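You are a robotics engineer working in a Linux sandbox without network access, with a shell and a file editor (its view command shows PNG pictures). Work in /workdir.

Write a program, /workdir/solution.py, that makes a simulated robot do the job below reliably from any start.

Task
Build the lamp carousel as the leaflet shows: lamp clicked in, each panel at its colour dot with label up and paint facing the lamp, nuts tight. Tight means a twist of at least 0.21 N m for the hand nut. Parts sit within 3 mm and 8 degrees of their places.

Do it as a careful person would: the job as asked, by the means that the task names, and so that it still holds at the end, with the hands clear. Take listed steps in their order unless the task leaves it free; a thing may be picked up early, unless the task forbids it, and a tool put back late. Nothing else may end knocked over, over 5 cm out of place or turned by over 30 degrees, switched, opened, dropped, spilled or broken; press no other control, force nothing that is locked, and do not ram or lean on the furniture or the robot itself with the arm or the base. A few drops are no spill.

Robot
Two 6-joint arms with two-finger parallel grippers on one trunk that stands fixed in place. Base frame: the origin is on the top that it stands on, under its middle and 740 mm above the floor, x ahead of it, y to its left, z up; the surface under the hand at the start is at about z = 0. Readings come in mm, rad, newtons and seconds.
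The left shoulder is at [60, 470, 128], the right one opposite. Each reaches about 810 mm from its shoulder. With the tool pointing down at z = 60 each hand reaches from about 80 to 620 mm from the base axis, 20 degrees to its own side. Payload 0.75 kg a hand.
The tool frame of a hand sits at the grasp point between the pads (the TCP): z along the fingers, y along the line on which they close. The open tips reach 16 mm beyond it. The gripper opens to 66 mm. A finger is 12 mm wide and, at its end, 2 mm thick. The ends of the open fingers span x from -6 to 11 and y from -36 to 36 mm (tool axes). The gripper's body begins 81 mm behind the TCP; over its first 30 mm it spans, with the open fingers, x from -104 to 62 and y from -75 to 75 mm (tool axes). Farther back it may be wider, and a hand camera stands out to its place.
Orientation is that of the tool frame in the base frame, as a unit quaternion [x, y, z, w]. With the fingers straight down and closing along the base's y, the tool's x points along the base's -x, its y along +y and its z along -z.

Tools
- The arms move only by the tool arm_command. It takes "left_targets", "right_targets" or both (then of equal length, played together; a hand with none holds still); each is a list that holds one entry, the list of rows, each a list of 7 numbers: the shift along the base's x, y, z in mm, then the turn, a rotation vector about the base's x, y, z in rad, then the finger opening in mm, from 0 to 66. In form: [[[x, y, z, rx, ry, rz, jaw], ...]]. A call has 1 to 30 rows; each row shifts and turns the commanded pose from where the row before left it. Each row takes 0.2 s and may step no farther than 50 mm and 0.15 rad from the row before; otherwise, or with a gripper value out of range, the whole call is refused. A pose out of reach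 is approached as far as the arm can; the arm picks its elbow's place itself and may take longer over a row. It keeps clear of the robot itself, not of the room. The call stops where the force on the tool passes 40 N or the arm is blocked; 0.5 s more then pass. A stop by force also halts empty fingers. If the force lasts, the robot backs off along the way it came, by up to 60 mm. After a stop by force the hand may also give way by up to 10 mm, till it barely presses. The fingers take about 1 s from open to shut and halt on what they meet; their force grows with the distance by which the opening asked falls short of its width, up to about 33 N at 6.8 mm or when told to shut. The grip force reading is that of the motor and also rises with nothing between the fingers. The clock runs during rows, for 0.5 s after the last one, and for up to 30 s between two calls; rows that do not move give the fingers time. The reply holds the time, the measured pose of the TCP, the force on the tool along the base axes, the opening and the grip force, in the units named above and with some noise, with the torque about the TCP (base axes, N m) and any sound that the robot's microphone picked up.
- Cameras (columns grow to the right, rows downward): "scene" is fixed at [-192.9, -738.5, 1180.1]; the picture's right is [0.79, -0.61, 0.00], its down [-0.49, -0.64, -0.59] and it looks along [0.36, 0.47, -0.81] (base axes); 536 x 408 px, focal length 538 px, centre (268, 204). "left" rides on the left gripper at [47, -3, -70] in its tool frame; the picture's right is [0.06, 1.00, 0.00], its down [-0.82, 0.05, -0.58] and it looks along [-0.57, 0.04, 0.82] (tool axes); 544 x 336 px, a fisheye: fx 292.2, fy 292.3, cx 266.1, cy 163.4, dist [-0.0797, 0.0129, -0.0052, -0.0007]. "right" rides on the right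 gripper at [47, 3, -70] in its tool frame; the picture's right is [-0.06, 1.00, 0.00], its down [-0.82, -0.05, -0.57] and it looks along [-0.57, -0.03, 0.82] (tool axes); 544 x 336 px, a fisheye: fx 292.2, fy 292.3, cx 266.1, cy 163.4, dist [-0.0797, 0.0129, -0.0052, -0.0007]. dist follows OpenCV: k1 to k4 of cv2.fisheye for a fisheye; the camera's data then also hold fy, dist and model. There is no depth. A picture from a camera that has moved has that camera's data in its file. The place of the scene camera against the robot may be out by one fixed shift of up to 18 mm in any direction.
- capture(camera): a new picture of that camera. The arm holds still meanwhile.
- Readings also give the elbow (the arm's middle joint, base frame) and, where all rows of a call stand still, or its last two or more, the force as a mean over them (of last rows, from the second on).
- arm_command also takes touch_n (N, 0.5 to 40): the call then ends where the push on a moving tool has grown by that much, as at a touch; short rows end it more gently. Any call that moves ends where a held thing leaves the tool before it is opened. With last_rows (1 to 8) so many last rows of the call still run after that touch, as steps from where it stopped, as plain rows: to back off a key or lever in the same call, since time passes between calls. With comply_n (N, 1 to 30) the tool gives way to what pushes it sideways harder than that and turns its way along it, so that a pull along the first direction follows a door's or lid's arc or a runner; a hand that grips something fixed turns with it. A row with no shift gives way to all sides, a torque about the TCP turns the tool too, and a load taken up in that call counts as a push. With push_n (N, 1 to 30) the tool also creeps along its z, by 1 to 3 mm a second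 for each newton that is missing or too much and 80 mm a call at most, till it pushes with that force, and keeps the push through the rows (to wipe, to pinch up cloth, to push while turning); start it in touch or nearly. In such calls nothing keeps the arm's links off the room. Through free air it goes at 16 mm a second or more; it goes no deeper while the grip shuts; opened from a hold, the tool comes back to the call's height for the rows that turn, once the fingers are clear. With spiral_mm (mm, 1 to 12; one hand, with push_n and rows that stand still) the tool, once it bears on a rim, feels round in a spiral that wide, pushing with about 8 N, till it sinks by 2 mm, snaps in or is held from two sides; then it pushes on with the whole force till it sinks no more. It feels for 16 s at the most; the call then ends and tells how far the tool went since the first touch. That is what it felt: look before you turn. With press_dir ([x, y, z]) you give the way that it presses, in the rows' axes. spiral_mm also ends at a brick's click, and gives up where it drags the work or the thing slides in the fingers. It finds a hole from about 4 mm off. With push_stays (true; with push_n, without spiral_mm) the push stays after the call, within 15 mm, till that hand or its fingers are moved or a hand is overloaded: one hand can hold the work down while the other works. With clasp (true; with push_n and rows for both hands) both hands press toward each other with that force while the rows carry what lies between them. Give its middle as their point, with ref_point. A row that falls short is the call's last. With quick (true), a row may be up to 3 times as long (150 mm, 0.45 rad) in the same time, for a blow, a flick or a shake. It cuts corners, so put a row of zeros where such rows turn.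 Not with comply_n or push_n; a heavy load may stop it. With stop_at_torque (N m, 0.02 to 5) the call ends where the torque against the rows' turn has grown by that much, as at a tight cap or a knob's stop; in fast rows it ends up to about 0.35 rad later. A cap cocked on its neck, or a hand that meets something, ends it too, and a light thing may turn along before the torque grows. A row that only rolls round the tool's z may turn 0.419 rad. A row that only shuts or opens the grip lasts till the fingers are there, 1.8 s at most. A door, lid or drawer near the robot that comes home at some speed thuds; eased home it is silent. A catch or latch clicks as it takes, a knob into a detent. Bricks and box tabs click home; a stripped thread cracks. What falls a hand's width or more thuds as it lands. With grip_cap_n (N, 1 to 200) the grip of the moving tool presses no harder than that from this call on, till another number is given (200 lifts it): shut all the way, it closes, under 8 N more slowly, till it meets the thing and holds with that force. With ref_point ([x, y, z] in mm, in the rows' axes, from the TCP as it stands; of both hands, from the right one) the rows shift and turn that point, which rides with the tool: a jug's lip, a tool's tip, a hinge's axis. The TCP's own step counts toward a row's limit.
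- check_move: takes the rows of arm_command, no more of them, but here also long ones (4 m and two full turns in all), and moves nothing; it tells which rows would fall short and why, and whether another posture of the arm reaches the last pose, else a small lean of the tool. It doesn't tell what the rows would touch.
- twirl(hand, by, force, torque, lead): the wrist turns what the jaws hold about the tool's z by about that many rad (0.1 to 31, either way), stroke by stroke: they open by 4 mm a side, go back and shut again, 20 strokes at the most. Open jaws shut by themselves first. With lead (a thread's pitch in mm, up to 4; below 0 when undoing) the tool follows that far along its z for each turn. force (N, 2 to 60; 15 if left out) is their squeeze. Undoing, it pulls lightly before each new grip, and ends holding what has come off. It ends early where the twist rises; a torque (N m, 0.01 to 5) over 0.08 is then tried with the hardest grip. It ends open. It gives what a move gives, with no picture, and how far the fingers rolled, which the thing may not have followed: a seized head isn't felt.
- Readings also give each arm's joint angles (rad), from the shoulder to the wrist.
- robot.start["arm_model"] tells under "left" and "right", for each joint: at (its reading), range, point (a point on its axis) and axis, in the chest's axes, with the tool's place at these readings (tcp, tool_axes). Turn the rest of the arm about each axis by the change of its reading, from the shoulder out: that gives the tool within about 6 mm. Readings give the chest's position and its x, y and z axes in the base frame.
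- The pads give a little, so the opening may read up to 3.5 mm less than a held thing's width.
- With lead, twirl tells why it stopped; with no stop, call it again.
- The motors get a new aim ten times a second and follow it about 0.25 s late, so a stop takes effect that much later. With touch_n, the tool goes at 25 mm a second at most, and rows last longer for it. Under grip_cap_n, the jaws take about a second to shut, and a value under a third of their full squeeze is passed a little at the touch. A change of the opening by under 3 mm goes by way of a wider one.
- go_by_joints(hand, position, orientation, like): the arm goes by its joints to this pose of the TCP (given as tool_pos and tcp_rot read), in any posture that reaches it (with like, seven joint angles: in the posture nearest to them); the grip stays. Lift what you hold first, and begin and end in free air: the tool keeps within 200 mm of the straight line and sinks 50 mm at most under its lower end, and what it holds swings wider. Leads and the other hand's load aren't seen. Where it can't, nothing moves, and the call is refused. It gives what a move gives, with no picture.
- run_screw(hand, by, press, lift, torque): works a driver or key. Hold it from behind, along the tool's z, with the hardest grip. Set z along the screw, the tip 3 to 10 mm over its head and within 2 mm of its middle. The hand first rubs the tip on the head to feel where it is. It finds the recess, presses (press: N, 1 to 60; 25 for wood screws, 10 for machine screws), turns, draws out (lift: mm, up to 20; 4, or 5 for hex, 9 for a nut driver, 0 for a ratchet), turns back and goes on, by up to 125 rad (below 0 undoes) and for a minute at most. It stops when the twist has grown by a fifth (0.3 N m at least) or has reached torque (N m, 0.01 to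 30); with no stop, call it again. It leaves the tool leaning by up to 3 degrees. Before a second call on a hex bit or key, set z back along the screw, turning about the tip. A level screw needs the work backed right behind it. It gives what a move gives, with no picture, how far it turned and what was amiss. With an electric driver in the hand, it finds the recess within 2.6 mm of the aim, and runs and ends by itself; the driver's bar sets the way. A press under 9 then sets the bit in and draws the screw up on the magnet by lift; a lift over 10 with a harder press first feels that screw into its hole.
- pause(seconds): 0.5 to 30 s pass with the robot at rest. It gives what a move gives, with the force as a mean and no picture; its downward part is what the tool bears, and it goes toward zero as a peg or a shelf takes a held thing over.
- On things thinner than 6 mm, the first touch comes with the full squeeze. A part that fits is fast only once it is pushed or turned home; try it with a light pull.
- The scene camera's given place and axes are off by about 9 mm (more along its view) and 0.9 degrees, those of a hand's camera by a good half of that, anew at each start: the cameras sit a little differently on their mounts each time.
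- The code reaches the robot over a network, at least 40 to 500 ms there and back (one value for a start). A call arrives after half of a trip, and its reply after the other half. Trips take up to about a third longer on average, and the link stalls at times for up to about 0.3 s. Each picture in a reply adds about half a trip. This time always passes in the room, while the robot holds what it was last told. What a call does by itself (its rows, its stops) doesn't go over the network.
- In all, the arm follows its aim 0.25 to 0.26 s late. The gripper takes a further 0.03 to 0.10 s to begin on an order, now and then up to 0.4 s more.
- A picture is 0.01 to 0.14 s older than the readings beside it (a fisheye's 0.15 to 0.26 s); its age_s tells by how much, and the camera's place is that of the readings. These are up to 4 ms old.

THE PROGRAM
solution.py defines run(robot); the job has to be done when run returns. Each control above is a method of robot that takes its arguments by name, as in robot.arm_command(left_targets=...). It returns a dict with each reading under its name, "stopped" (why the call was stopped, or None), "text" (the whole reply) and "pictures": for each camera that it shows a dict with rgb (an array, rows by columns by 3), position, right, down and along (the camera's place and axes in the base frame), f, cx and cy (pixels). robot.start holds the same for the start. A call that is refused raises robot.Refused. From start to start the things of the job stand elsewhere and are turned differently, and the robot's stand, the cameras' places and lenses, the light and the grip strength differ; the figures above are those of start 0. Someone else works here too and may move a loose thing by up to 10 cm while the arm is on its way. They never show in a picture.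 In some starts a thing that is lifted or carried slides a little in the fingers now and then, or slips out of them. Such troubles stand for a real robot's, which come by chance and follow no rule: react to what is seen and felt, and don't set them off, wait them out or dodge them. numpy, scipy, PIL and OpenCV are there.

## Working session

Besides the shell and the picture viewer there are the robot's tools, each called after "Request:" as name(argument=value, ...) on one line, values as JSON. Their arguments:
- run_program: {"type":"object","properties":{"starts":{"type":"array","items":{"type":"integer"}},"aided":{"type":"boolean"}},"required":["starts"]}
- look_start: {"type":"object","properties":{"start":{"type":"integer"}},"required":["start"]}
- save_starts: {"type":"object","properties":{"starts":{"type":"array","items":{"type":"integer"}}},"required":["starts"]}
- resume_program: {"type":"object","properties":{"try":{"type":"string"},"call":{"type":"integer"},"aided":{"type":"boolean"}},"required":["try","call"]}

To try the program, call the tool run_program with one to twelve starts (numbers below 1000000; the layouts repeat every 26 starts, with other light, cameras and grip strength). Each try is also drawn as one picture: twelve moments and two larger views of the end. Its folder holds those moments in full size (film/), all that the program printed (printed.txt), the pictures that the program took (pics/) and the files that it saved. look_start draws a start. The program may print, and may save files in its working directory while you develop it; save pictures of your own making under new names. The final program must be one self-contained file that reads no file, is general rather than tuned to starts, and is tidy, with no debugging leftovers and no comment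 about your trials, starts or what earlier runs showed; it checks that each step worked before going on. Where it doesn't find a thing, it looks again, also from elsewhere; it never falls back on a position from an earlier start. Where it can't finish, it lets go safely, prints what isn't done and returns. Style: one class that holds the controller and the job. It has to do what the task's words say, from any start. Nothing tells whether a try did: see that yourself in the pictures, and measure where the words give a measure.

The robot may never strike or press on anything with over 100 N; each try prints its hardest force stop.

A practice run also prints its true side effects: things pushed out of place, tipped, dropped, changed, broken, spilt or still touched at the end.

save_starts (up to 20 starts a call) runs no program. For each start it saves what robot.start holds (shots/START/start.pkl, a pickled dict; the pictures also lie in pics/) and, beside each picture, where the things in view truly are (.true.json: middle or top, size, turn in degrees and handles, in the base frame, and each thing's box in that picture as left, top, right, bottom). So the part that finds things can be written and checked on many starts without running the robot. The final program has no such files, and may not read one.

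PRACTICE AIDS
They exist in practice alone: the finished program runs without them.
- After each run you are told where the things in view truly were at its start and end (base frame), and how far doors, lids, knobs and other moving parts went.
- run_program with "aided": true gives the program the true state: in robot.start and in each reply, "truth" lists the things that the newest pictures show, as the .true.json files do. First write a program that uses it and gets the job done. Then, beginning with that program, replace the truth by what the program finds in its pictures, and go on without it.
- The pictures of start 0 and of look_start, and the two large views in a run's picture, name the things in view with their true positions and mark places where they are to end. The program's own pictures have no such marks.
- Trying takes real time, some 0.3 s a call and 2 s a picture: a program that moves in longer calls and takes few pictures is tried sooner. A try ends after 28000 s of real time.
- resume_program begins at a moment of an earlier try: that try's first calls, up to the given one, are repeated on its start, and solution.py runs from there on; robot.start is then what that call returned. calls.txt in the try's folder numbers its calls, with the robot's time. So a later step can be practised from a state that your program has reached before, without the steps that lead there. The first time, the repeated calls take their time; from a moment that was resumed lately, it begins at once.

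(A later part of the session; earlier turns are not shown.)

```bash
cd /workdir; cat src/c_parts.py src/d_core.py
```

```text
# ---------------------------------------------------------------- the parts
# A part's frame lies at the middle of its underside. The base's x points to the yellow dot, a panel's x out of its back.

PLATE, HUB_TOP, SOCKET_TOP, HOLDER_TOP, ROD_TOP = 16.0, 24.0, 30.0, 32.0, 153.0
SLOTS = {colour: spin(2, k * 60 * DEG) @ shift(78, 0, PLATE) for k, colour in enumerate(HUES)}
RODS = [spin(2, angle * DEG) @ shift(94, 0, 0) for angle in (30, 150, 270)]
DOT = np.array([18., 0, 0])
ALL_TURNS = spin(2, np.arange(24) * 15 * DEG)
SHEET = spin(1, 30 * DEG)
HOLDER = box((-5.45, 5.45), (-28.9, 28.9), (0, HOLDER_TOP - PLATE))
RACK_SLOTS = [shift(x, y, 8) for x, y in product((-38, 38), (62, 0, -62))]
RACK_PEGS = [shift(0, y, 6) for y in (78, 26, -26, -78)]
SOLIDS = {
    "base": [drum(107, 0, PLATE), drum(20, PLATE, HUB_TOP), drum(11.75, PLATE, SOCKET_TOP),
             *copies(SLOTS.values(), HOLDER), *copies(RODS, drum(4, PLATE, ROD_TOP))],
    "leaflet": [box((0, 190), (-212, 212), (0, 3)), *placed(SHEET, [box((-6, 12), (-216, 216), (0, 305))])],
    "panel rack": [box((-57, 57), (-91, 91), (0, 8)), *copies(RACK_SLOTS, HOLDER)],
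    "lamp rack": [box((-25, 25), (-102, 102), (0, 6)), *placed(RACK_PEGS[0], [drum(9, 0, 14)]), *copies(RACK_PEGS[1:], drum(4, 0, 30))],
    "ring stand": [box((-104, 104), (-8, 8), (0, 14)), box((-8, 8), (-104, 104), (0, 14))],
    "lamp": [drum(3, 0, 126), drum(7, 14, 110)],
    "narrow tube": [drum(15, 0, 114)],
    "wide tube": [drum(23.5, 0, 114)],
    "lid": [drum(20, 0, 7), drum(25, 7, 17)],
    "panel": [box((-1.5, 1.5), (-25, 25), (0, 120))],
    "spacer": [drum(7, 0, 122)],
    "ring": copies(spin(2, np.arange(12) * 30 * DEG), box((66, 102), (-20, 20), (0, 6))),
    "nut": [drum(8, 0, 8), drum(13, 8, 16)],
}


def base_edges(eye):
    out = [rim(107, PLATE, "not mat", 72), rim(11.75, SOCKET_TOP, "light", 24), rim(-4.1, SOCKET_TOP - 1, "light", 12),
           end_arc(eye, 19.9, HUB_TOP, 1, "dark", 30)]
    for slot in SLOTS.values():
        local = apply(inverse(slot), eye)
        holder = box_outline(local, HOLDER, "dark", 5)
        edges = [holder[holder[:, 2] > 4], rim(8.25, 0, "vivid", 16, DOT[:2])]
        for side in (-1, 1):
            if -side * local[0] > -0.3 * local[2] and abs(local[0]) < 0.9 * local[2]:
                edges.append(line((side * 2.6, -22, 13.9), (side * 2.6, 22, 13.9), side * X, "dark", 8))
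        out.append(moved(slot, np.vstack(edges)))
    return np.vstack(out)


def panel_rack_edges(eye):
    return box_outline(eye, SOLIDS["panel rack"][0], "dark", 5)


def lamp_rack_edges(eye):
    return box_outline(eye, SOLIDS["lamp rack"][0], "dark", 5)


def lamp_edges(eye):
    return np.vstack([flanks(eye, 2.9, 111, 124, "warm", 6), end_arc(eye, 2.3, 125.7, 1, "warm", 10),
                      flanks(eye, 3.8, 2, 13, "warm", 8), end_arc(eye, 2.8, 0, -1, "warm", 12),
                      flanks(eye, 5.6, 28, 92, ("not mat", "light"), 20),
                      drum_outline(eye, 6.8, 93.5, 109.3, EITHER, 14, 5), drum_outline(eye, 6.8, 14.7, 26.5, EITHER, 14, 5)])


def narrow_tube_edges(eye):
    return drum_outline(eye, 14.7, 0, 114, "glassy", 40, 26)


def wide_tube_edges(eye):
    return drum_outline(eye, 23.5, 0, 114, "warm", 48, 26)


def lid_edges(eye):
    return np.vstack([drum_outline(eye, 24.8, 7.3, 16.8, ("light", "dull"), 60, 3), end_arc(eye, 4.4, 16, -1, "dark", 16)])


def panel_edges(eye):
    edges = box_outline(eye, SOLIDS["panel"][0], EITHER, 4, creases=True)
    if eye[0] > -0.2 * length(eye - 60 * Z):
        return edges
    corners, paint = np.array([(-1.5, -25, 0), (-1.5, 25, 0), (-1.5, 25, 100), (-1.5, -25, 100)]), ("vivid", "dark")
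    return np.vstack([edges[edges[:, 2] > 102], *(line(corners[k - 1], corners[k], way, paint, count) for k, way, count in
                                                  zip(range(4), (-Y, -Z, Y, Z), (24, 12, 24, 12)))])


def spacer_edges(eye):
    return drum_outline(eye, 7, 0, 122, "blue", 24, 28)


def ring_edges(eye):
    inner = rim(-66, 6, "red", 60)
    inner[facing(inner, eye), 2] = 0
    return np.vstack([drum_outline(eye, 104, 0, 6, "red", 90, 0), inner, *(rim(-5, 5, "red", 14, rod[:2, 3]) for rod in RODS)])


def nut_edges(eye):
    star, out = spin(2, np.arange(16) * np.pi / 8)[:, :3, 0] * np.tile((14, 11.8), 8)[:, None], []
    for start, end in zip(star, np.roll(star, -1, 0)):
        outward = unit(np.cross(end - start, Z))
        up = -1 if (eye @ unit(start + end) > 13) == (eye[2] > 16) else 1
        out.append(line(start + (12 + 4 * up) * Z, end + (12 + 4 * up) * Z, outward + 0.3 * up * Z, "dark", 3, 0.2))
    return np.vstack(out + [rim(4.5, 16, "dark", 16)])


def finger_edges(opening):
    out = []
    for side in (-1, 1):
        back, front, far, side_low, side_high = np.array(
            [(-2, -0.08, 16), (7.8, -0.04, 16), (-20.6, 5.1, -35), (7.8, 1.9, 16), (18.9, 26.3, -40)]) * (1, side, 1) + side * opening / 2 * Y
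        out += [line(back, far, -X, "dark", 24), line(back, front, Z, "dark", 8, 0.2), line(side_low, side_high, (1, 0.3 * side, 0.3), "dark", 20)]
    return np.vstack(out)


EDGES = {"base": base_edges, "panel rack": panel_rack_edges, "lamp rack": lamp_rack_edges, "lamp": lamp_edges,
         "narrow tube": narrow_tube_edges, "wide tube": wide_tube_edges, "lid": lid_edges, "panel": panel_edges,
         "spacer": spacer_edges, "ring": ring_edges, "nut": nut_edges}


def circles(radii, heights, count=12):
    return np.vstack([rim(radius, height, "light", count)[:, :3] for radius, height in product(radii, heights)])


def lattice(xs, ys, zs):
    return np.array(list(product(xs, ys, zs)), float)


def fringe(x, y, z):
    """Points round a rectangle."""
    return np.vstack([lattice((-x, x), np.linspace(-y, y, 14), [z]), lattice(np.linspace(-x, x, int(14 * x / y)), (-y, y), [z])])


# By what a thing is first found: groups of points that show a tint, and the turns that have to be tried.
MARKS = {
    "base": ([("white", circles((35, 55, 100), [PLATE])), ("mat", circles([118], [0], 36)),
              ("black", np.vstack([apply(slot, lattice([0], (-22, -8, 8, 22), [12])) for slot in SLOTS.values()]))], (0, 60, 4)),
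    "leaflet": ([("white", apply(SHEET, np.vstack([lattice([0], np.linspace(-200, 200, 15), [12]), lattice([0], (-202, 202), range(30, 160, 20))]))),
                 ("mat", np.vstack([lattice([-10], np.linspace(-200, 200, 15), [0]), lattice(range(0, 70, 10), (-222, 222), [0])]))], (-40, 40, 2)),
    "panel rack": ([("black", fringe(51, 85, 8)), ("mat", fringe(67, 101, 0))], (0, 180, 3)),
    "lamp rack": ([("black", fringe(19, 96, 6)), ("mat", fringe(35, 112, 0)), ("blue", lattice([0], (-78, -26, 26, 78), (40, 70, 100)))], (0, 180, 3)),
    "ring": ([("red", circles((72, 98), [6], 18)), ("mat", circles([116], [0], 24))], (0, 1, 1)),
    "ring stand": ([(tint, np.vstack(apply(ALL_TURNS[::6], lattice((35, 45, 55), (-aside, aside), [12])))) for tint, aside in (("black", 5), ("mat", 16))], (0, 90, 3)),
    "narrow tube": ([("glassy", circles([9], (12, 40, 72, 104), 6)), ("mat", circles([24], [0]))], (0, 1, 1)),
    "wide tube": ([("amber", circles([16], (12, 40, 72, 104), 6)), ("mat", circles([33], [0]))], (0, 1, 1)),
    "lid": ([("white", circles((12, 20), [16])), ("mat", circles([36], [0]))], (0, 1, 1)),
    "nut": ([("black", circles([8], [12], 8)), ("mat", circles([23], [4]))], (0, 1, 1)),
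}
ROBOT_SOLIDS = [drum(55, 0, 60), drum(38, 0, 120), *placed(shift(0, 0, 100) @ spin(1, -18 * DEG), [drum(30, 0, 700)]),
                *(solid for place in SHOULDER.values() for solid in placed(shift(*place[:2], 0), [drum(112, 0, 22), drum(76, 0, 190)]))]


# ---------------------------------------------------------------- how the parts are held

PINCH, HOVER = np.array([2.0, 0, 10.0]), 45
SHIFTED = spread(5, 5, 0.02, 1e-4, 1e-4, 0.05)
LEANS = np.array([0, 8, 16, 24, 32, 40, 50, -10, -20, -30, -40]) * DEG


def grips(places, yaws=(0,), leans=LEANS):
    """Tool poses in a part's frame that pinch it at one of these places."""
    return np.array([place @ pointing(yaw, lean) @ pose(place=-PINCH) for place, yaw, lean in product(places, yaws, leans)])


def holding(width, gap, force, options, turns=ALL_TURNS):
    """How wide a part is in the fingers, the gap on each side before they shut, and the turns that leave it alike."""
    return Record(width=width, opening=min(66, width + 2 * gap), force=force, grips=options, turns=turns)


ACROSS = (90 * DEG, -90 * DEG)
HOLDS = {
    "lamp": holding(14, 10, 200, grips([shift(0, 0, 101)])),
    "narrow tube": holding(30, 10, 20, grips([shift(0, 0, 100)])),
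    "wide tube": holding(47, 10, 20, grips([shift(0, 0, 100)])),
    "lid": holding(50, 8, 20, grips([shift(0, 0, 12)])),
    "panel": holding(3, 10, 200, grips([shift(0, y, 108) for y in (0, -10, 10)], ACROSS), ALL_TURNS[:1]),
    "spacer": holding(14, 6, 200, grips([shift(0, 0, 112)])),
    "ring": holding(38, 10, 200, grips(ALL_TURNS @ shift(85, 0, 2), ACROSS, LEANS[[0, 2, 4, 8]]), ALL_TURNS[::8]),
    "nut": holding(26, 9, 200, grips([spin(2, np.pi / 8) @ shift(-1, 0, 11)], leans=np.array([0, 4, 8, 12, 16, 24, 32]) * DEG), ALL_TURNS[::3]),
}


# Where a part that has caught on its opening is tried next.
FEELERS = np.array([(0, 0), (0, 0), (0, 0), (0.8, 0), (-0.8, 0), (0, 0), (0, 1), (0, -1), (0, 0), (1.5, 1), (-1.5, -1), (1.5, -1), (-1.5, 1)])


def seat_on(parent, local, *gates, lean=np.inf):
    """A place for a part: the heights at which it has to pass an opening on its way down, and how far the tool may lean."""
    return Record(parent=parent, local=local, gates=gates, lean=lean)


# ---------------------------------------------------------------- the table

CELL = 4.0
TABLE = (250, -70), (370, 560)
ROOM_WALLS = [box((640, 1000), (-900, 900), (0, 200))]
UNSEEN_WALLS = ROOM_WALLS + [box((-150, 640), (-640, 430), (0, 156)), box((470, 640), (-340, 220), (0, 275))]
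# Where a hand looks over the table from, round after round: x, y to its own side, turn towards the middle and lean.
OVERLOOKS = (((230, 430, 90, -10), (120, 300, 20, -5), (300, 180, 70, 0), (330, 260, 150, -10)),
             ((400, 400, 40, -5), (60, 230, 80, 0), (180, 130, 10, -5), (260, 420, -40, -10)),
             ((330, 330, 0, -15), (40, 260, 0, 10), (380, 260, 110, -15), (200, 250, 120, -10)))

STANDS_ALONE = ("narrow tube", "wide tube", "lid", "nut")
STEPS = ["lamp", "narrow tube", "wide tube", "lid", "blue panel", "yellow panel", "red panel", "orange panel", "green panel",
         "purple panel", *["spacer"] * 3, "ring", *["nut"] * 3]


class Builder:
    """Keeps track of the arms and the parts, moves the arms, and does the job."""

    def __init__(self, robot):
        self.robot, self.rng = robot, np.random.default_rng(0)
        self.cov, self.things, self.arms = np.zeros((0, 0)), [], {}
        self.walls, self.base, self.stand, self.clicked, self.to_do = UNSEEN_WALLS, None, None, False, list(STEPS)
        for side in SHOULDER:
            tool = self.tool_reading(robot.start, side)
            joints = solve_joints(side, tool)[0]
            arm = self.arms[side] = Record(
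                kind="hand", name=side, index=self.new_states(ARM_SIGMA), errors=np.zeros(24), joints=joints, command=tool,
                in_step=False, lag=np.zeros(6), opening=robot.start[side + "_width"], jaw=66.0, held=None, mat=MAT,
                mount=inverse(tool) @ self.camera_reading(robot.start["pictures"][side]))
            arm.camera = Record(kind="camera", parent=arm, local=arm.mount, index=self.new_states(MOUNT_SIGMA))
        self.left, self.right = self.arms.values()

    # ------------------------------------------------------------ what is believed

    def new_states(self, sigma):
        count = len(self.cov)
        self.cov = np.pad(self.cov, (0, len(sigma)))
        self.cov[count:, count:] = np.diag(np.square(sigma))
        return slice(count, len(self.cov))

    def add(self, kind, local, sigma, parent=None, name=None):
        thing = Record(kind=kind, name=name or kind, parent=parent, local=local, index=self.new_states(sigma))
        self.things.append(thing)
        return thing

    def assume(self, thing, parent, local, sigma):
        """Forgets what was known of a thing's pose and gives it a new one."""
        thing.parent, thing.local = parent, local
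        self.cov[thing.index] = self.cov[:, thing.index] = 0
        self.loosen(thing, spread(*sigma))

    def loosen(self, thing, doubt):
        self.cov[thing.index, thing.index] += doubt

    def attach(self, thing, parent):
        """Lets a thing ride with another one from now on."""
        frame, slopes = self.frame(thing), self.relative_slopes(thing, parent)
        thing.parent, thing.local = parent, inverse(self.frame(parent)) @ frame
        self.cov[thing.index] = slopes @ self.cov
        self.cov[:, thing.index] = self.cov @ slopes.T

    def frame(self, thing):
        if thing is None:
            return np.eye(4)
        if thing.kind == "hand":
            return chain(thing.name, thing.joints, thing.errors)[-1]
        return self.frame(thing.parent) @ thing.local

    def relative(self, thing, other):
        return inverse(self.frame(other)) @ self.frame(thing)

    def slopes(self, thing):
        """How each error in the filter twists a thing, in the robot's base frame."""
        if thing is None:
            return np.zeros((6, len(self.cov)))
        if thing.kind == "hand":
            frames, out = chain(thing.name, thing.joints, thing.errors), self.slopes(None)
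            out[:, thing.index] = np.hstack([adjoint(frames[0]), joint_twists(frames), adjoint(frames[2])[:, :3],
                                             adjoint(frames[3])[:, :3], adjoint(frames[7])])
            return out
        out = self.slopes(thing.parent)
        out[:, thing.index] += adjoint(self.frame(thing))
        return out

    def relative_slopes(self, thing, other):
        return adjoint(inverse(self.frame(thing))) @ (self.slopes(thing) - self.slopes(other))

    def doubt(self, thing, other):
        """The covariance of a thing's pose against another's, in the thing's axes."""
        slopes = self.relative_slopes(thing, other)
        out = slopes @ self.cov @ slopes.T
        return (out + out.T) / 2 + np.diag(np.repeat([0.1, 0.001], 3) ** 2)

    def correct(self, thing, other, twist, news):
        """Takes in a finding, with information news, that has moved a thing by this twist against another."""
        prior, goal = self.doubt(thing, other), self.relative(thing, other) @ from_twist(twist)
        gain = np.linalg.solve(prior, self.relative_slopes(thing, other) @ self.cov).T
        for share in (1, 0.7):
            change = gain @ to_twist(inverse(self.relative(thing, other)) @ goal) * share
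            for arm in self.arms.values():
                arm.errors = arm.errors + change[arm.index]
            for each in self.things + [self.left.camera, self.right.camera]:
                each.local = each.local @ from_twist(change[each.index])
< truncated lines 291-335 >
...(lens=picture, free=shot.free)
        return shot

    def finger_mask(self, shot, opening):
        mask, back = np.zeros(shot.free.shape, np.uint8), inverse(shot.arm.camera.local)
        for side in (-1, 1):
            corners = np.array([(-28, 7.2, -55), (-11.3, 2.5, -9.5), (-2, 0, 16), (7.8, 0, 16), (7.8, 1.9, 16), (13.4, 14.1, -12), (17.5, 23.3, -33)])
            outline = project(shot.lens, apply(back, (corners + opening / 2 * Y) * (1, side, 1)))
            border = shot.lens["cx"] + side * 400
            cv2.fillPoly(mask, [np.round(np.vstack([outline, (border, outline[-1, 1] - 28), (border, 500)])).astype(np.int32)], 1)
        return cv2.dilate(mask, np.ones((9, 9), np.uint8)) > 0

    def visible_edges(self, thing, camera, others):
        """The edges of a thing that a camera at this pose would have in its line of sight."""
        frame = self.frame(thing)
        eye = apply(inverse(frame), camera[:3, 3])
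        edges = EDGES[thing.kind](eye)
        own = hidden(eye, edges[:, :3], SOLIDS[thing.kind], -2.2)
        return edges[~(own | hidden(camera[:3, 3], apply(frame, edges[:, :3]), others, 0.8))]

    def match(self, shot, thing, slack=0):
        """The best match of a thing's edges in a picture, or None if too little of it is in view."""
        camera = shot.arm.camera
        frame, prior = self.relative(thing, camera), self.doubt(thing, camera) + slack
        if thing.kind == "hand":
            edges = finger_edges(thing.opening)
        else:
            edges = self.visible_edges(thing, self.frame(camera), self.solids((thing, shot.arm), cameras=True))
        edges = edges[in_view(shot, project(shot.lens, apply(frame, edges[:, :3])))]
        if len(edges) < 12:
            return None
        tries = [fine_match(shot, edges, frame, prior, twist, (3, 2, 2)) for twist in rough_matches(shot, edges, frame, prior, self.rng)]
        best = max(tries, key=lambda found: found.score)
        best.edges = edges
        return best

    def see(self, shot, thing, least=0.5, slack=None):
        """Corrects the filter by a thing in a picture, allowing for the slack if it fits much better so.

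        Tells whether it was found, or None if too little of it is in view.
        """
        found = self.match(shot, thing)
        if found is None:
            return None
        if slack is not None and (found.share < 0.7 or found.surprise > 14):
            wider = self.match(shot, thing, slack)
            if wider.share > least + 0.05 and wider.surprise < 16 and wider.score > found.score + 7:
                self.loosen(thing, slack)
                found = wider
        if found.share < least or found.surprise > 30:
            return False if len(found.edges) > 25 else None
        self.correct(thing, shot.arm.camera, found.twist, found.news)
        return True

    # ------------------------------------------------------------ moving

    @staticmethod
    def tool_reading(reply, side):
        return pose(Rotation.from_quat(reply[side + "_tcp_rot"]).as_matrix(), reply[side + "_tool_pos"])

    def read(self, reply):
        self.reply = reply
        self.clicked |= any(sound in str(reply.get("heard")) for sound in ("snap", "click"))
        for arm in self.arms.values():
            arm.opening = reply[arm.name + "_width"]
            self.set_joints(arm, solve_joints(arm.name, self.tool_reading(reply, arm.name))[0])

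    def set_joints(self, arm, joints):
        """The farther an arm has moved, the less is known of its remaining error."""
        travel, arm.joints = length((joints - arm.joints) * (1.5, 1.5, 1, 1, 1, 0.4)), joints
        if travel > 0.004:
            keep, drift = np.exp(-0.02 - travel / 0.6), slice(arm.index.start + DRIFT.start, arm.index.stop)
            arm.errors[DRIFT] *= keep
            self.cov[drift] *= keep
            self.cov[:, drift] *= keep
            self.cov[drift, drift] += np.diag(ARM_SIGMA[DRIFT] ** 2) * (1 - keep ** 2)

    def send(self, arm, commands, free=True, **options):
        """Commands a hand through these poses. In free air the outcome teaches how the joints lag."""
        rows = []
        for command in commands:
            last = rows[-1] if rows else arm.command
            twist = to_twist(inverse(last) @ command)
            count = 1 + int(max(length(twist[:3]) / 48, length(twist[3:]) / 0.145))
            rows += [last @ from_twist(twist * (k + 1) / count) for k in range(count)]
        for first in range(0, len(rows), 30):
            path = np.concatenate([[arm.command], rows[first:first + 30]])
            turns = Rotation.from_matrix(path[1:, :3, :3] @ np.swapaxes(path[:-1, :3, :3], 1, 2)).as_rotvec().round(7)
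            steps = np.c_[np.diff(path[:, :3, 3], axis=0), turns, np.full(len(turns), arm.jaw)]
            before, arm.command = arm.joints, path[-1]
            self.read(self.robot.arm_command(**{arm.name + "_targets": [steps.tolist()]}, **options))
            if self.reply["stopped"] or any("out of reach" in key for key in self.reply):
                self.lose_command(arm)
                raise RuntimeError(f"the {arm.name} arm stopped: {self.reply['stopped'] or 'out of reach'}")
            self.learn_lag(arm, before, solve_joints(arm.name, path)[0], turns.any(), free)

    def learn_lag(self, arm, joints, aims, turned, free):
        """Each joint trails its aim by its sag and its friction; what that doesn't explain is kept for the next short move."""
        sag, friction = trailing(arm.name, aims)
        arm.lag = arm.lag * (0 if turned else 0.83)
        for rest, width in zip(aims[1:] - sag[1:] - arm.lag, friction[1:]):
            joints = np.clip(joints, rest - width, rest + width)
        arm.lag += 0.6 * free * (joints - arm.joints)

    def lose_command(self, arm):
        """After a stop the robot's command is the pose that it measured then, which is only roughly known."""
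        arm.command, arm.in_step = chain(arm.name, arm.joints + 0.5 * trailing(arm.name, arm.joints)[0])[-1], False

    def regain_command(self, arm):
        """Gives the robot its command as a whole pose, so that it is known again. The hand has to be in free air."""
        try:
            self.read(self.robot.go_by_joints(hand=arm.name, position=arm.command[:3, 3].tolist(),
                                              orientation=Rotation.from_matrix(arm.command[:3, :3]).as_quat().tolist()))
        except self.robot.Refused:
            return
        arm.in_step = not self.reply["stopped"]

    def slide(self, arm, way, point=(0, 0, 0), pace=12.0, free=True):
        """Shifts a point of the tool frame along a straight line."""
        count = max(2, int(np.ceil(length(way) / pace)))
        self.trace(arm, np.outer(np.arange(1, count + 1) / count, way), point, free)

    def trace(self, arm, offsets, point, free):
        """Leads a point of the tool frame through these offsets, without turning, making up for the joints' friction."""
        command, joints, commands = arm.command, arm.joints, []
        for target in apply(self.frame(arm), point) + offsets:
            frames = chain(arm.name, joints, arm.errors)
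            place, twists = apply(frames[-1], point), joint_twists(frames)
            effect = twists[:3] + np.cross(twists[3:].T, place).T
            step, (sag, friction) = target - place, trailing(arm.name, joints)
            for _ in range(2):
                command = pose(place=step) @ command
                aims = solve_joints(arm.name, pose(place=np.vstack([np.zeros(3), 0.01 * np.eye(3)])) @ command)[0]
                rest, slope = aims[0] - sag - 0.83 * arm.lag - joints, (aims[1:] - aims[0]).T / 0.01
                step = np.zeros(3)
                for _ in range(60):
                    lead = rest + slope @ step
                    change = lead - np.clip(lead, -friction, friction)
                    miss = target - place - effect @ change
                    if miss @ miss < 0.1 ** 2:
                        break
                    step = np.clip(step + 0.7 * miss, -20, 20)
            command, joints = pose(place=step) @ command, joints + change
            commands.append(command)
        self.send(arm, commands + [command], free)

    def push(self, arm, way, pace=3.0):
        """Shifts only the command, so that the arm presses with about a newton for each mm that it can't follow."""
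        count = max(1, int(np.ceil(length(way) / pace)))
        self.send(arm, [pose(place=way * (k + 1) / count) @ arm.command for k in range(count)], free=False)

    def settle(self, arm, goal, point=(0, 0, 0), within=0.5, tries=5):
        """Brings a point of the tool frame to a place. The height counts less."""
        for _ in range(tries):
            miss = goal - apply(self.frame(arm), point)
            if length(miss * (1, 1, 0.3)) < within:
                break
            self.slide(arm, miss, point)

    def set_jaw(self, arm, jaw, force=200):
        arm.jaw = float(np.clip(jaw, 0, 66))
        self.send(arm, [arm.command], free=False, grip_cap_n=force)

    def joints_for(self, arm, tools):
        """The joint readings at which the hand truly has these poses, and how far from its limits the arm is then."""
        guess = tools
        for _ in range(3):
            joints = solve_joints(arm.name, guess)[0]
            guess = tools @ inverse(chain(arm.name, joints, arm.errors)[-1]) @ chain(arm.name, joints)[-1]
        joints, stretch = solve_joints(arm.name, guess)
        return joints, np.minimum(stretch - 4, 100 * np.minimum(joints - JOINT_LOW, JOINT_HIGH - joints).min(-1))

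    def room(self, arm, joints, solids, opening=None, load=None):
        """The least gap between a hand, with its forearm and the balls that it carries, and the solids."""
        opening = arm.opening if opening is None else opening
        own = np.vstack([finger_balls(opening), balls(hand_solids(opening))] + ([] if load is None else [load]))
        frames = chain(arm.name, joints, arm.errors)
        centres = np.concatenate([apply(frames[7], own[:, :3]), apply(frames[3], np.outer((150, 200, 250, 300), Z))], -2)
        return clearance(centres, np.r_[own[:, 3], [45] * 4], solids)

    def travel(self, arm, tool, optional=False):
        """Takes a hand to a pose through free air, around whatever is in the way. Tells whether there was a way."""
        if not arm.in_step and self.room(arm, arm.joints, self.solids((arm, arm.held))) > 15:
            self.regain_command(arm)
        goal, margin = self.joints_for(arm, tool)
        path = self.route(arm, arm.joints, goal) if margin > -3 else None
        if path is None:
            if optional:
                return False
            raise RuntimeError(f"the {arm.name} arm has no free way")
        steps = []
        for a, b in zip(path, path[1:]):
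            fine = np.linspace(a, b, 60)
            tools = chain(arm.name, fine)[-1]
            turns = Rotation.from_matrix(tools[1:, :3, :3] @ np.swapaxes(tools[:-1, :3, :3], 1, 2)).magnitude()
            effort = np.r_[0, np.cumsum(np.maximum(length(np.diff(tools[:, :3, 3], axis=0)) / 30, turns / 0.1))] + np.arange(60) * 1e-6
            count = int(effort[-1]) + 3
            done = np.cumsum(np.minimum(1, (np.minimum(np.arange(count), np.arange(count)[::-1]) + 1) / 2.5))
            leg = np.interp(done / done[-1] * effort[-1], effort, np.linspace(0, 1, 60))[:, None] * (b - a) + a
            sag, friction = trailing(arm.name, leg)
            steps.append(leg + sag + friction * np.clip((b - a) / 0.004, -1, 1))
        self.send(arm, chain(arm.name, np.vstack(steps + [steps[-1][-1:]]))[-1])
        return True

    def route(self, arm, start, goal):
        """A chain of free straight legs in joint space, found by growing a tree of legs from each end."""
        solids = self.solids((arm, arm.held))
        load = balls(placed(arm.held.local, SOLIDS[arm.held.kind])) if arm.held else None
        ends, weights = np.array([start, goal]), np.array([550, 500, 400, 250, 250, 90])
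        end_tools, end_room = chain(arm.name, ends, arm.errors)[-1], self.room(arm, ends, solids, load=load)

        def free_share(a, b):
            """How much of a leg keeps the margin, which is narrower near the ends."""
            shares = np.linspace(0, 1, int(length((a - b) * weights) / 9) + 3)[1:]
            for part in np.array_split(shares, 1 + len(shares) // 16):
                joints = a + part[:, None] * (b - a)
                tools = chain(arm.name, joints, arm.errors)[-1]
                away = length((tools[:, None, :3, 3] - end_tools[:, :3, 3]) * (1, 1, 0.15))
                need = np.minimum(margin, (end_room - 1.5 + margin / 130 * away).min(1))
                clear = (self.room(arm, joints, solids, load=load) > need) & (tools[:, 2, 2] < -0.3)
                if not clear.all():
                    return max(part[clear.argmin()] - 2 * shares[0], 0)
            return 1

        def grow(tree, target):
            path = min(tree, key=lambda each: length((each[-1] - target) * weights))
            share = free_share(path[-1], target)
            if share > 0:
                path = path + [path[-1] + share * (target - path[-1])]
                tree.append(path)
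            return path, share

        def shortened(path):
            for k in range(len(path) - 2, 0, -1):
                if free_share(path[k - 1], path[k + 1]) == 1:
                    del path[k]
            return path

        for margin, count in ((22, 80), (12, 160), (6, 400)):
            if free_share(start, goal) == 1:
                return ends
            trees = [[start]], [[goal]]
            for k, target in enumerate(self.waypoints(arm, ends, count)):
                path = grow(trees[k % 2], target)[0]
                rest, share = grow(trees[1 - k % 2], path[-1])
                if share == 1:
                    path = shortened(shortened(path + rest[-2::-1]))
                    return path[::-1] if k % 2 else path
        return None

    def waypoints(self, arm, ends, count):
        """Postures to try on the way: above and behind each of the two ends in turn, then random ones."""
        lifts = [shift(0, 0, up) @ chain(arm.name, ends)[-1] @ shift(0, 0, -back) for up, back in ((30, 0), (70, 0), (120, 0), (0, 60), (170, 0))]
        share, size = np.clip(self.rng.uniform(-0.7, 1.7, (count, 1)), 0, 1), self.rng.uniform(0.2, 1, (count, 1))
        tools = chain(arm.name, ends[0] + share * (ends[1] - ends[0]))[-1]
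        inward = unit((SHOULDER[arm.name] - tools[:, :3, 3]) * (1, 1, 0))
        offsets = size * (self.rng.normal(size=(count, 3)) * 70 + 190 * Z + inward * self.rng.uniform(-40, 200, (count, 1)))
        joints = solve_joints(arm.name, np.vstack([*lifts, pose(place=offsets) @ tools]))[0]
        joints[-count:] += size * self.rng.normal(size=(count, 6)) * (0, 0, 0, 0.2, 0.25, 0.3)
        return np.clip(joints, np.maximum(JOINT_LOW, (-9, -9, 0.55, -9, -9, -9)), JOINT_HIGH)
```

```bash
cd /workdir; sed -n 84,142p src/d_core.py; cat src/e_hands.py
```

```text
        gain = np.linalg.solve(prior, self.relative_slopes(thing, other) @ self.cov).T
        for share in (1, 0.7):
            change = gain @ to_twist(inverse(self.relative(thing, other)) @ goal) * share
            for arm in self.arms.values():
                arm.errors = arm.errors + change[arm.index]
            for each in self.things + [self.left.camera, self.right.camera]:
                each.local = each.local @ from_twist(change[each.index])
            if length(twist[3:]) < 0.01:
                break
        self.cov -= gain @ (prior - np.linalg.inv(np.linalg.inv(prior) + news)) @ gain.T
        self.cov = (self.cov + self.cov.T) / 2

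    def constrain(self, thing, other, twist, slopes, sigma):
        """Takes in that these measures of a thing's twist against another should come out as those of the twist given."""
        weighted = np.atleast_2d(slopes) / np.reshape(sigma, (-1, 1))
        news = weighted.T @ weighted
        self.correct(thing, other, np.linalg.solve(np.linalg.inv(self.doubt(thing, other)) + news, news @ twist), news)

    def solids(self, skip=(), cameras=False):
        """Everything that takes up room, in the base frame; for cameras, everything that hides something."""
        out = [] if cameras else ROBOT_SOLIDS + self.walls
        for thing in self.things:
            if not any(thing is each for each in skip):
                out += placed(self.frame(thing), SOLIDS[thing.kind])
        for arm in self.arms.values():
            if not any(arm is each for each in skip):
                frames = chain(arm.name, arm.joints, arm.errors)
                out += placed(frames[7], hand_solids(arm.opening) + finger_solids(arm.opening)) + placed(frames[3], [drum(48, -40, 340)])
        return out

    # ------------------------------------------------------------ seeing

    @staticmethod
    def camera_reading(picture):
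        axes = np.array([picture["right"], picture["down"], picture["along"]]).T
        return pose(Rotation.from_matrix(axes).as_matrix(), picture["position"])

    def snap(self, arm):
        """A picture from a hand's camera, with the fingers masked."""
        picture = self.robot.capture(camera=arm.name)["pictures"][arm.name]
        arm.joints = solve_joints(arm.name, self.camera_reading(picture) @ inverse(arm.mount))[0]
        return self.prepare(arm, picture)

    def prepare(self, arm, picture):
        arm.mat = mat_colour(picture["rgb"], arm.mat)
        shot = develop(picture, arm.mat)
        shot.arm, shot.joints = arm, [each.joints for each in self.arms.values()]
        if arm.held is None and arm.opening > 15:
            self.see(shot, arm, 0.6)
        shot.free &= ~self.finger_mask(shot, arm.opening)
        if arm.opening > 60:
            arm.window = Record(lens=picture, free=shot.free)
        return shot

    def finger_mask(self, shot, opening):
        mask, back = np.zeros(shot.free.shape, np.uint8), inverse(shot.arm.camera.local)
        for side in (-1, 1):
            corners = np.array([(-28, 7.2, -55), (-11.3, 2.5, -9.5), (-2, 0, 16), (7.8, 0, 16), (7.8, 1.9, 16), (13.4, 14.1, -12), (17.5, 23.3, -33)])
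            outline = project(shot.lens, apply(back, (corners + opening / 2 * Y) * (1, side, 1)))

    # ------------------------------------------------------------ choosing grips and views

    def other(self, arm):
        return self.right if arm is self.left else self.left

    def merit(self, arm, tools, rise, opening, solids):
        """How comfortable each tool pose is, also when raised or drawn back; below zero it is of no use."""
        flat = tools.reshape(-1, 4, 4)
        joints, margin = self.joints_for(arm, np.array([flat, shift(0, 0, rise) @ flat, flat @ shift(0, 0, -35)]))
        margin, out = margin.min(0), np.full(len(flat), -1.0)
        good = np.flatnonzero((margin > 0) & (flat[:, 2, 2] < -0.4))
        if len(good):
            room = self.room(arm, joints[0, good], solids, opening)
            out[good] = np.where(room < 1.5, -1, np.minimum(margin[good] / 30, 1) ** 0.5 * np.clip(room / 12, 0, 1) ** 0.7
                                 * (1 - 0.03 * joints[0, good, 5] ** 2) * (1 - 0.1 * joints[0, good, 3] ** 2))
        return out.reshape(tools.shape[:-2])

    def station_merit(self, arm, thing, frame, rise, options):
        """The merit of each grip, for each turn of a part that sits at this pose."""
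        hold = HOLDS[thing.kind]
        solids = self.solids((thing, self.left, self.right))
        return self.merit(arm, frame @ hold.turns[:, None] @ options, rise + 8, min(hold.opening, hold.width + 10), solids)

    def plan(self, thing, seat, stops=(), least=0.25):
        """The next move that brings a part to a seat, by way of one of the stops if need be: merit, arm, grip and seat."""
        hold = HOLDS[thing.kind]
        lean = np.arccos(np.clip(-hold.grips[:, 2, 2], -1, 1))
        upright = np.cos(lean) ** 2 * np.where(hold.grips[:, 2, 0] > 0.01, 0.9, 1)

        def merits(place):
            return [self.station_merit(arm, thing, self.frame(place.parent) @ place.local, place.gates[0], hold.grips)
                    * np.exp(-(lean / place.lean) ** 2) for arm in self.arms.values()]

        def hop(start, end, place):
            moves = []
            for arm, here, there in zip(self.arms.values(), start, end):
                merit = np.maximum(here.max(0), 0) * np.maximum(there.max(0), 0) * upright
                best = merit.argmax()
                moves.append(Record(merit=merit[best], arm=arm, grip=hold.turns[here[:, best].argmax()] @ hold.grips[best], seat=place))
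            return max(moves, key=lambda move: move.merit)

        start, end = merits(seat_on(None, self.frame(thing), thing.seat.gates[0] + 10)), merits(seat)
        moves = [hop(start, end, seat)]
        for stop in stops if moves[0].merit < least else ():
            middle = merits(stop)
            moves.append(hop(start, middle, stop))
            moves[-1].merit = 0.6 * min(moves[-1].merit, hop(middle, end, seat).merit)
        return max(moves, key=lambda move: move.merit)

    def expected_news(self, arm, thing, camera, solids):
        """What a picture from this camera pose would tell about a thing."""
        edges, frame = self.visible_edges(thing, camera, solids), inverse(camera) @ self.frame(thing)
        edges = edges[in_view(arm.window, project(arm.window.lens, apply(frame, edges[:, :3])))]
        if len(edges) < 15:
            return np.zeros((6, 6))
        _, normals, slope = edge_geometry(arm.window, edges, frame)
        return edge_news(slope, normals, np.full(len(edges), 0.5), np.zeros(len(edges)))[0]

    def viewpoints(self, arm, point, solids, near=140, far=280):
        """Tool poses in free air from which the camera has a point in view, the nearest first."""
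        yaw, lean, off, aside, distance = self.rng.uniform((-np.pi, -0.2, 0.25, -0.2, near), (np.pi, 1.1, 0.65, 0.2, far), (500, 5)).T
        target = arm.camera.local[:3, 3] + distance[:, None] * unit(np.c_[-np.sin(off), aside, np.cos(off)])
        tools = pose(place=point) @ pointing(yaw, lean) @ pose(place=-target)
        joints, margin = self.joints_for(arm, tools)
        good = np.flatnonzero((margin > 8) & (abs(joints[:, 5]) < 2.2) & (abs(joints[:, 3]) < 1.6))
        good = good[self.room(arm, joints[good], solids, 66) > 24] if len(good) else good
        return tools[good[np.argsort(distance[good])]]

    def watch(self, arm, thing, anchor, room_for=()):
        """Takes a hand to where its camera tells most about the foot of a thing against another one."""
        frame, prior = self.frame(thing), self.doubt(thing, anchor) + np.diag(np.repeat([1, 0.01], 3) ** 2)
        tools = self.viewpoints(arm, frame[:3, 3], self.solids((arm,)) + list(room_for))
        tools = tools[np.unique((np.linspace(0, 1, 24, endpoint=False) ** 1.5 * len(tools)).astype(int))[:len(tools)]]
        hiding = [self.solids((arm, each), cameras=True) for each in (thing, anchor)]
        carry, costs = adjoint(self.relative(anchor, thing)), []
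        for tool in tools:
            own, frames = (self.expected_news(arm, each, tool @ arm.camera.local, solids) for each, solids in zip((thing, anchor), hiding))
            vague = np.diag(np.repeat([3, 0.02], 3) ** -2.0)
            noise = np.linalg.inv(own + 1e-4 * vague) + carry @ np.linalg.inv(frames + vague) @ carry.T
            left = prior - prior @ np.linalg.solve(prior + noise, prior)
            costs.append(np.diag(left) @ (1, 1, 0.3, 900, 900, 900 * (len(HOLDS[thing.kind].turns) < 24)))
        for tool in tools[np.argsort(costs)[:4]]:
            if self.travel(arm, tool, optional=True):
                return True
        return False

    def park(self, arm):
        """Takes a hand back towards its own shoulder, high above the work."""
        side = np.sign(SHOULDER[arm.name][1])
        tool = shift(250, side * 370, 290) @ pointing(-side * 0.5, 0)
        if length(self.frame(arm)[:3, 3] - tool[:3, 3]) > 20:
            self.travel(arm, tool)

    # ------------------------------------------------------------ taking and putting

    def servo(self, arm, goal, point, look, near, turn_within):
        """Moves and looks until a hand is near the pose that goal() gives, best of all at one point of its tool frame."""
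        for step in range(5):
            tool = goal()
            miss = length((apply(tool, point) - apply(self.frame(arm), point)) * (1, 1, 0.4))
            if miss > 20 or step < 3 and length(to_twist(inverse(self.frame(arm)) @ tool)[3:]) > turn_within:
                self.travel(arm, tool)
            elif step and miss < near:
                return
            self.settle(arm, apply(tool, point), point, near / 2, 2)
            look()

    def take(self, arm, thing, grip):
        hold = HOLDS[thing.kind]

        def look():
            shot = self.snap(arm)
            seen = [self.see(shot, each, 0.45, SHIFTED if each.parent is None else None) for each in (thing.parent, thing) if each]
            if not any(seen) or seen[0] is False:
                raise RuntimeError(f"the {thing.name} isn't where it was")

        self.set_jaw(arm, hold.opening)
        self.servo(arm, lambda: self.frame(thing) @ grip @ shift(0, 0, -HOVER), PINCH, look, 8, 1.5 * DEG)
        for back, within in ((22, 3), (7, 2), (0, 0.8)):
            self.settle(arm, apply(self.frame(thing) @ grip, PINCH - back * Z), PINCH, within, 4)
        self.set_jaw(arm, 0, hold.force)
        if not self.feels(arm, thing):
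            raise RuntimeError(f"the fingers missed the {thing.name}")
        self.grasped(arm, thing)
        self.settle(arm, apply(self.frame(arm), PINCH) + (thing.seat.gates[0] + 12) * Z, PINCH, 2, 2)
        self.check_load(arm, self.snap(arm))

    @staticmethod
    def feels(arm, thing):
        width = HOLDS[thing.kind].width
        return max(width - 5, 0.8) < arm.opening < width + 3

    def grasped(self, arm, thing):
        """The fingers have centred a part between them, and turned it to lie along their pads."""
        arm.held = thing
        self.attach(thing, arm)
        pinch, across = apply(inverse(thing.local), PINCH), thing.local[1, :3]
        middle = pinch * (0, thing.kind == "panel", 1) + 85 * unit(pinch * (1, 1, 0)) * (thing.kind == "ring")
        self.loosen(thing, self.play(arm, 0.6, 1.5, 0.012, 0.03))
        axes = [Z] + [np.cross(Z, unit(middle * (1, 1, 0)) if thing.kind == "ring" else X)] * (thing.kind in ("panel", "ring"))
        slopes = np.array([np.r_[across, np.cross(middle, across)]] + [np.r_[0, 0, 0, np.cross(axis, across)] for axis in axes])
        miss = np.array([apply(thing.local, middle)[1]] + [axis @ across for axis in axes])
        self.constrain(thing, arm, np.linalg.lstsq(slopes, -miss, rcond=None)[0], slopes, [0.3] + [0.012] * len(axes))

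    @staticmethod
    def play(arm, along, across, pitch, roll):
        """Doubt about a held part: shifts along and across the pads, and turns within them and against them."""
        about = adjoint(inverse(arm.held.local) @ pose(place=PINCH))
        return about @ spread(along, across, along, roll, pitch, roll) @ about.T

    def check_load(self, arm, shot):
        """Finds the part that a hand holds in a picture; it may have slid."""
        self.loosen(arm.held, self.play(arm, 0.15, 0.1, 0.002, 0.001))
        return self.see(shot, arm.held, 0.45, self.play(arm, 3, 0.7, 0.05, 0.01))

    def look_over(self, arm, seat, lookers):
        """Finds a held part and what it is to go on in new pictures."""
        for looker in lookers:
            shot = self.snap(looker)
            if seat.parent is not None and self.see(shot, seat.parent, 0.45, SHIFTED) is False:
                raise RuntimeError(f"the {seat.parent.name} isn't where it was")
            self.check_load(arm, shot)

    def put(self, arm, seat):
        """Lets the part in a hand down into a seat while the other hand watches. Returns its pose there."""
        thing, helper = arm.held, self.other(arm)
        merit = self.station_merit(arm, thing, self.frame(seat.parent) @ seat.local, seat.gates[0], inverse(thing.local)[None])
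        local = seat.local @ HOLDS[thing.kind].turns[merit.argmax()]

        def goal(height):
            return self.frame(seat.parent) @ shift(0, 0, height) @ local @ inverse(thing.local)

        def aim(gate, views):
            for view in range(views):
                if view == 0 or np.linalg.eigvalsh(self.doubt(thing, seat.parent)[:2, :2])[-1] > 0.5 ** 2:
                    self.watch(helper, thing, seat.parent, placed(goal(0), hand_solids(arm.opening)))
                    self.look_over(arm, seat, [helper])
            self.servo(arm, lambda: goal(gate + 5), thing.local[:3, 3], lambda: self.look_over(arm, seat, (arm, helper)), 2.5, DEG)

        self.travel(arm, goal(seat.gates[0] + 13))
        self.look_over(arm, seat, [arm])
        if seat.parent is None:
            self.lower(arm, local, seat, 12, 0)
            return local
        for gate, end in zip(seat.gates, [height + 8 for height in seat.gates[1:]] + [0]):
            for attempt, feeler in enumerate(FEELERS):
                aim(gate, 2 if attempt == 0 else int(attempt % 3 == 2))
                aimed = local @ shift(*feeler, 0)
                self.settle(arm, apply(self.frame(seat.parent) @ aimed, (gate + 3) * Z), thing.local[:3, 3], 0.45)
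                if self.lower(arm, aimed, seat, gate, end) and (end or self.is_down(arm, aimed, seat)):
                    break
                self.loosen(thing, self.play(arm, 0.7, 0.2, 0.01, 0.003))
                self.slide(arm, (gate + 6 - self.height_over(thing, seat)) * Z, thing.local[:3, 3], free=False)
            else:
                raise RuntimeError(f"the {thing.name} doesn't go in")
        return local

    def height_over(self, thing, seat):
        return (inverse(seat.local) @ self.relative(thing, seat.parent))[2, 3]

    def lower(self, arm, local, seat, gate, end):
        """Lets a part down past a gate, in steps so short that it only leans where it catches. Tells whether it got down."""
        thing = arm.held
        for height in [level for level in (gate - 3, gate - 8, gate - 17, gate - 45, gate - 85) if level > end + 2] + [end]:
            lever = 0.7 * (gate - height) * Z
            point = apply(thing.local, lever)
            for _ in range(2):
                self.slide(arm, apply(self.frame(seat.parent) @ local, lever + height * Z) - apply(self.frame(arm), point), point, 6, False)
                self.note("lower", height, to_twist(inverse(local) @ self.relative(thing, seat.parent)) * np.repeat([1, 1 / DEG], 3), self.reply[arm.name + "_contact_force"])
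                if self.height_over(thing, seat) < height + (5 if height == gate - 3 else 3):
                    break
            else:
                return False
        return True

    def is_down(self, arm, local, seat):
        """Looks whether a part has truly gone down, and not just slid up in the fingers, and helps it on."""
        for _ in range(3):
            self.loosen(arm.held, self.play(arm, 0.7, 0.2, 0.005, 0.003))
            self.look_over(arm, seat, (arm, self.other(arm)))
            self.note("down?", to_twist(inverse(local) @ self.relative(arm.held, seat.parent)) * np.repeat([1, 1 / DEG], 3))
            if self.height_over(arm.held, seat) < 3:
                return True
            if not self.lower(arm, local, seat, 0, 0):
                break
        return False

    def release(self, arm, seat, local):
        thing = arm.held
        self.set_jaw(arm, min(HOLDS[thing.kind].opening, HOLDS[thing.kind].width + 10))
        arm.held, thing.seat = None, seat
        self.assume(thing, seat.parent, local, (0.6, 0.6, 0.6, 0.01, 0.02, 0.015) if seat.parent else (2, 2, 0.02, 1e-4, 1e-4, 0.03))
        self.slide(arm, -35 * self.frame(arm)[:3, 2], PINCH)
```

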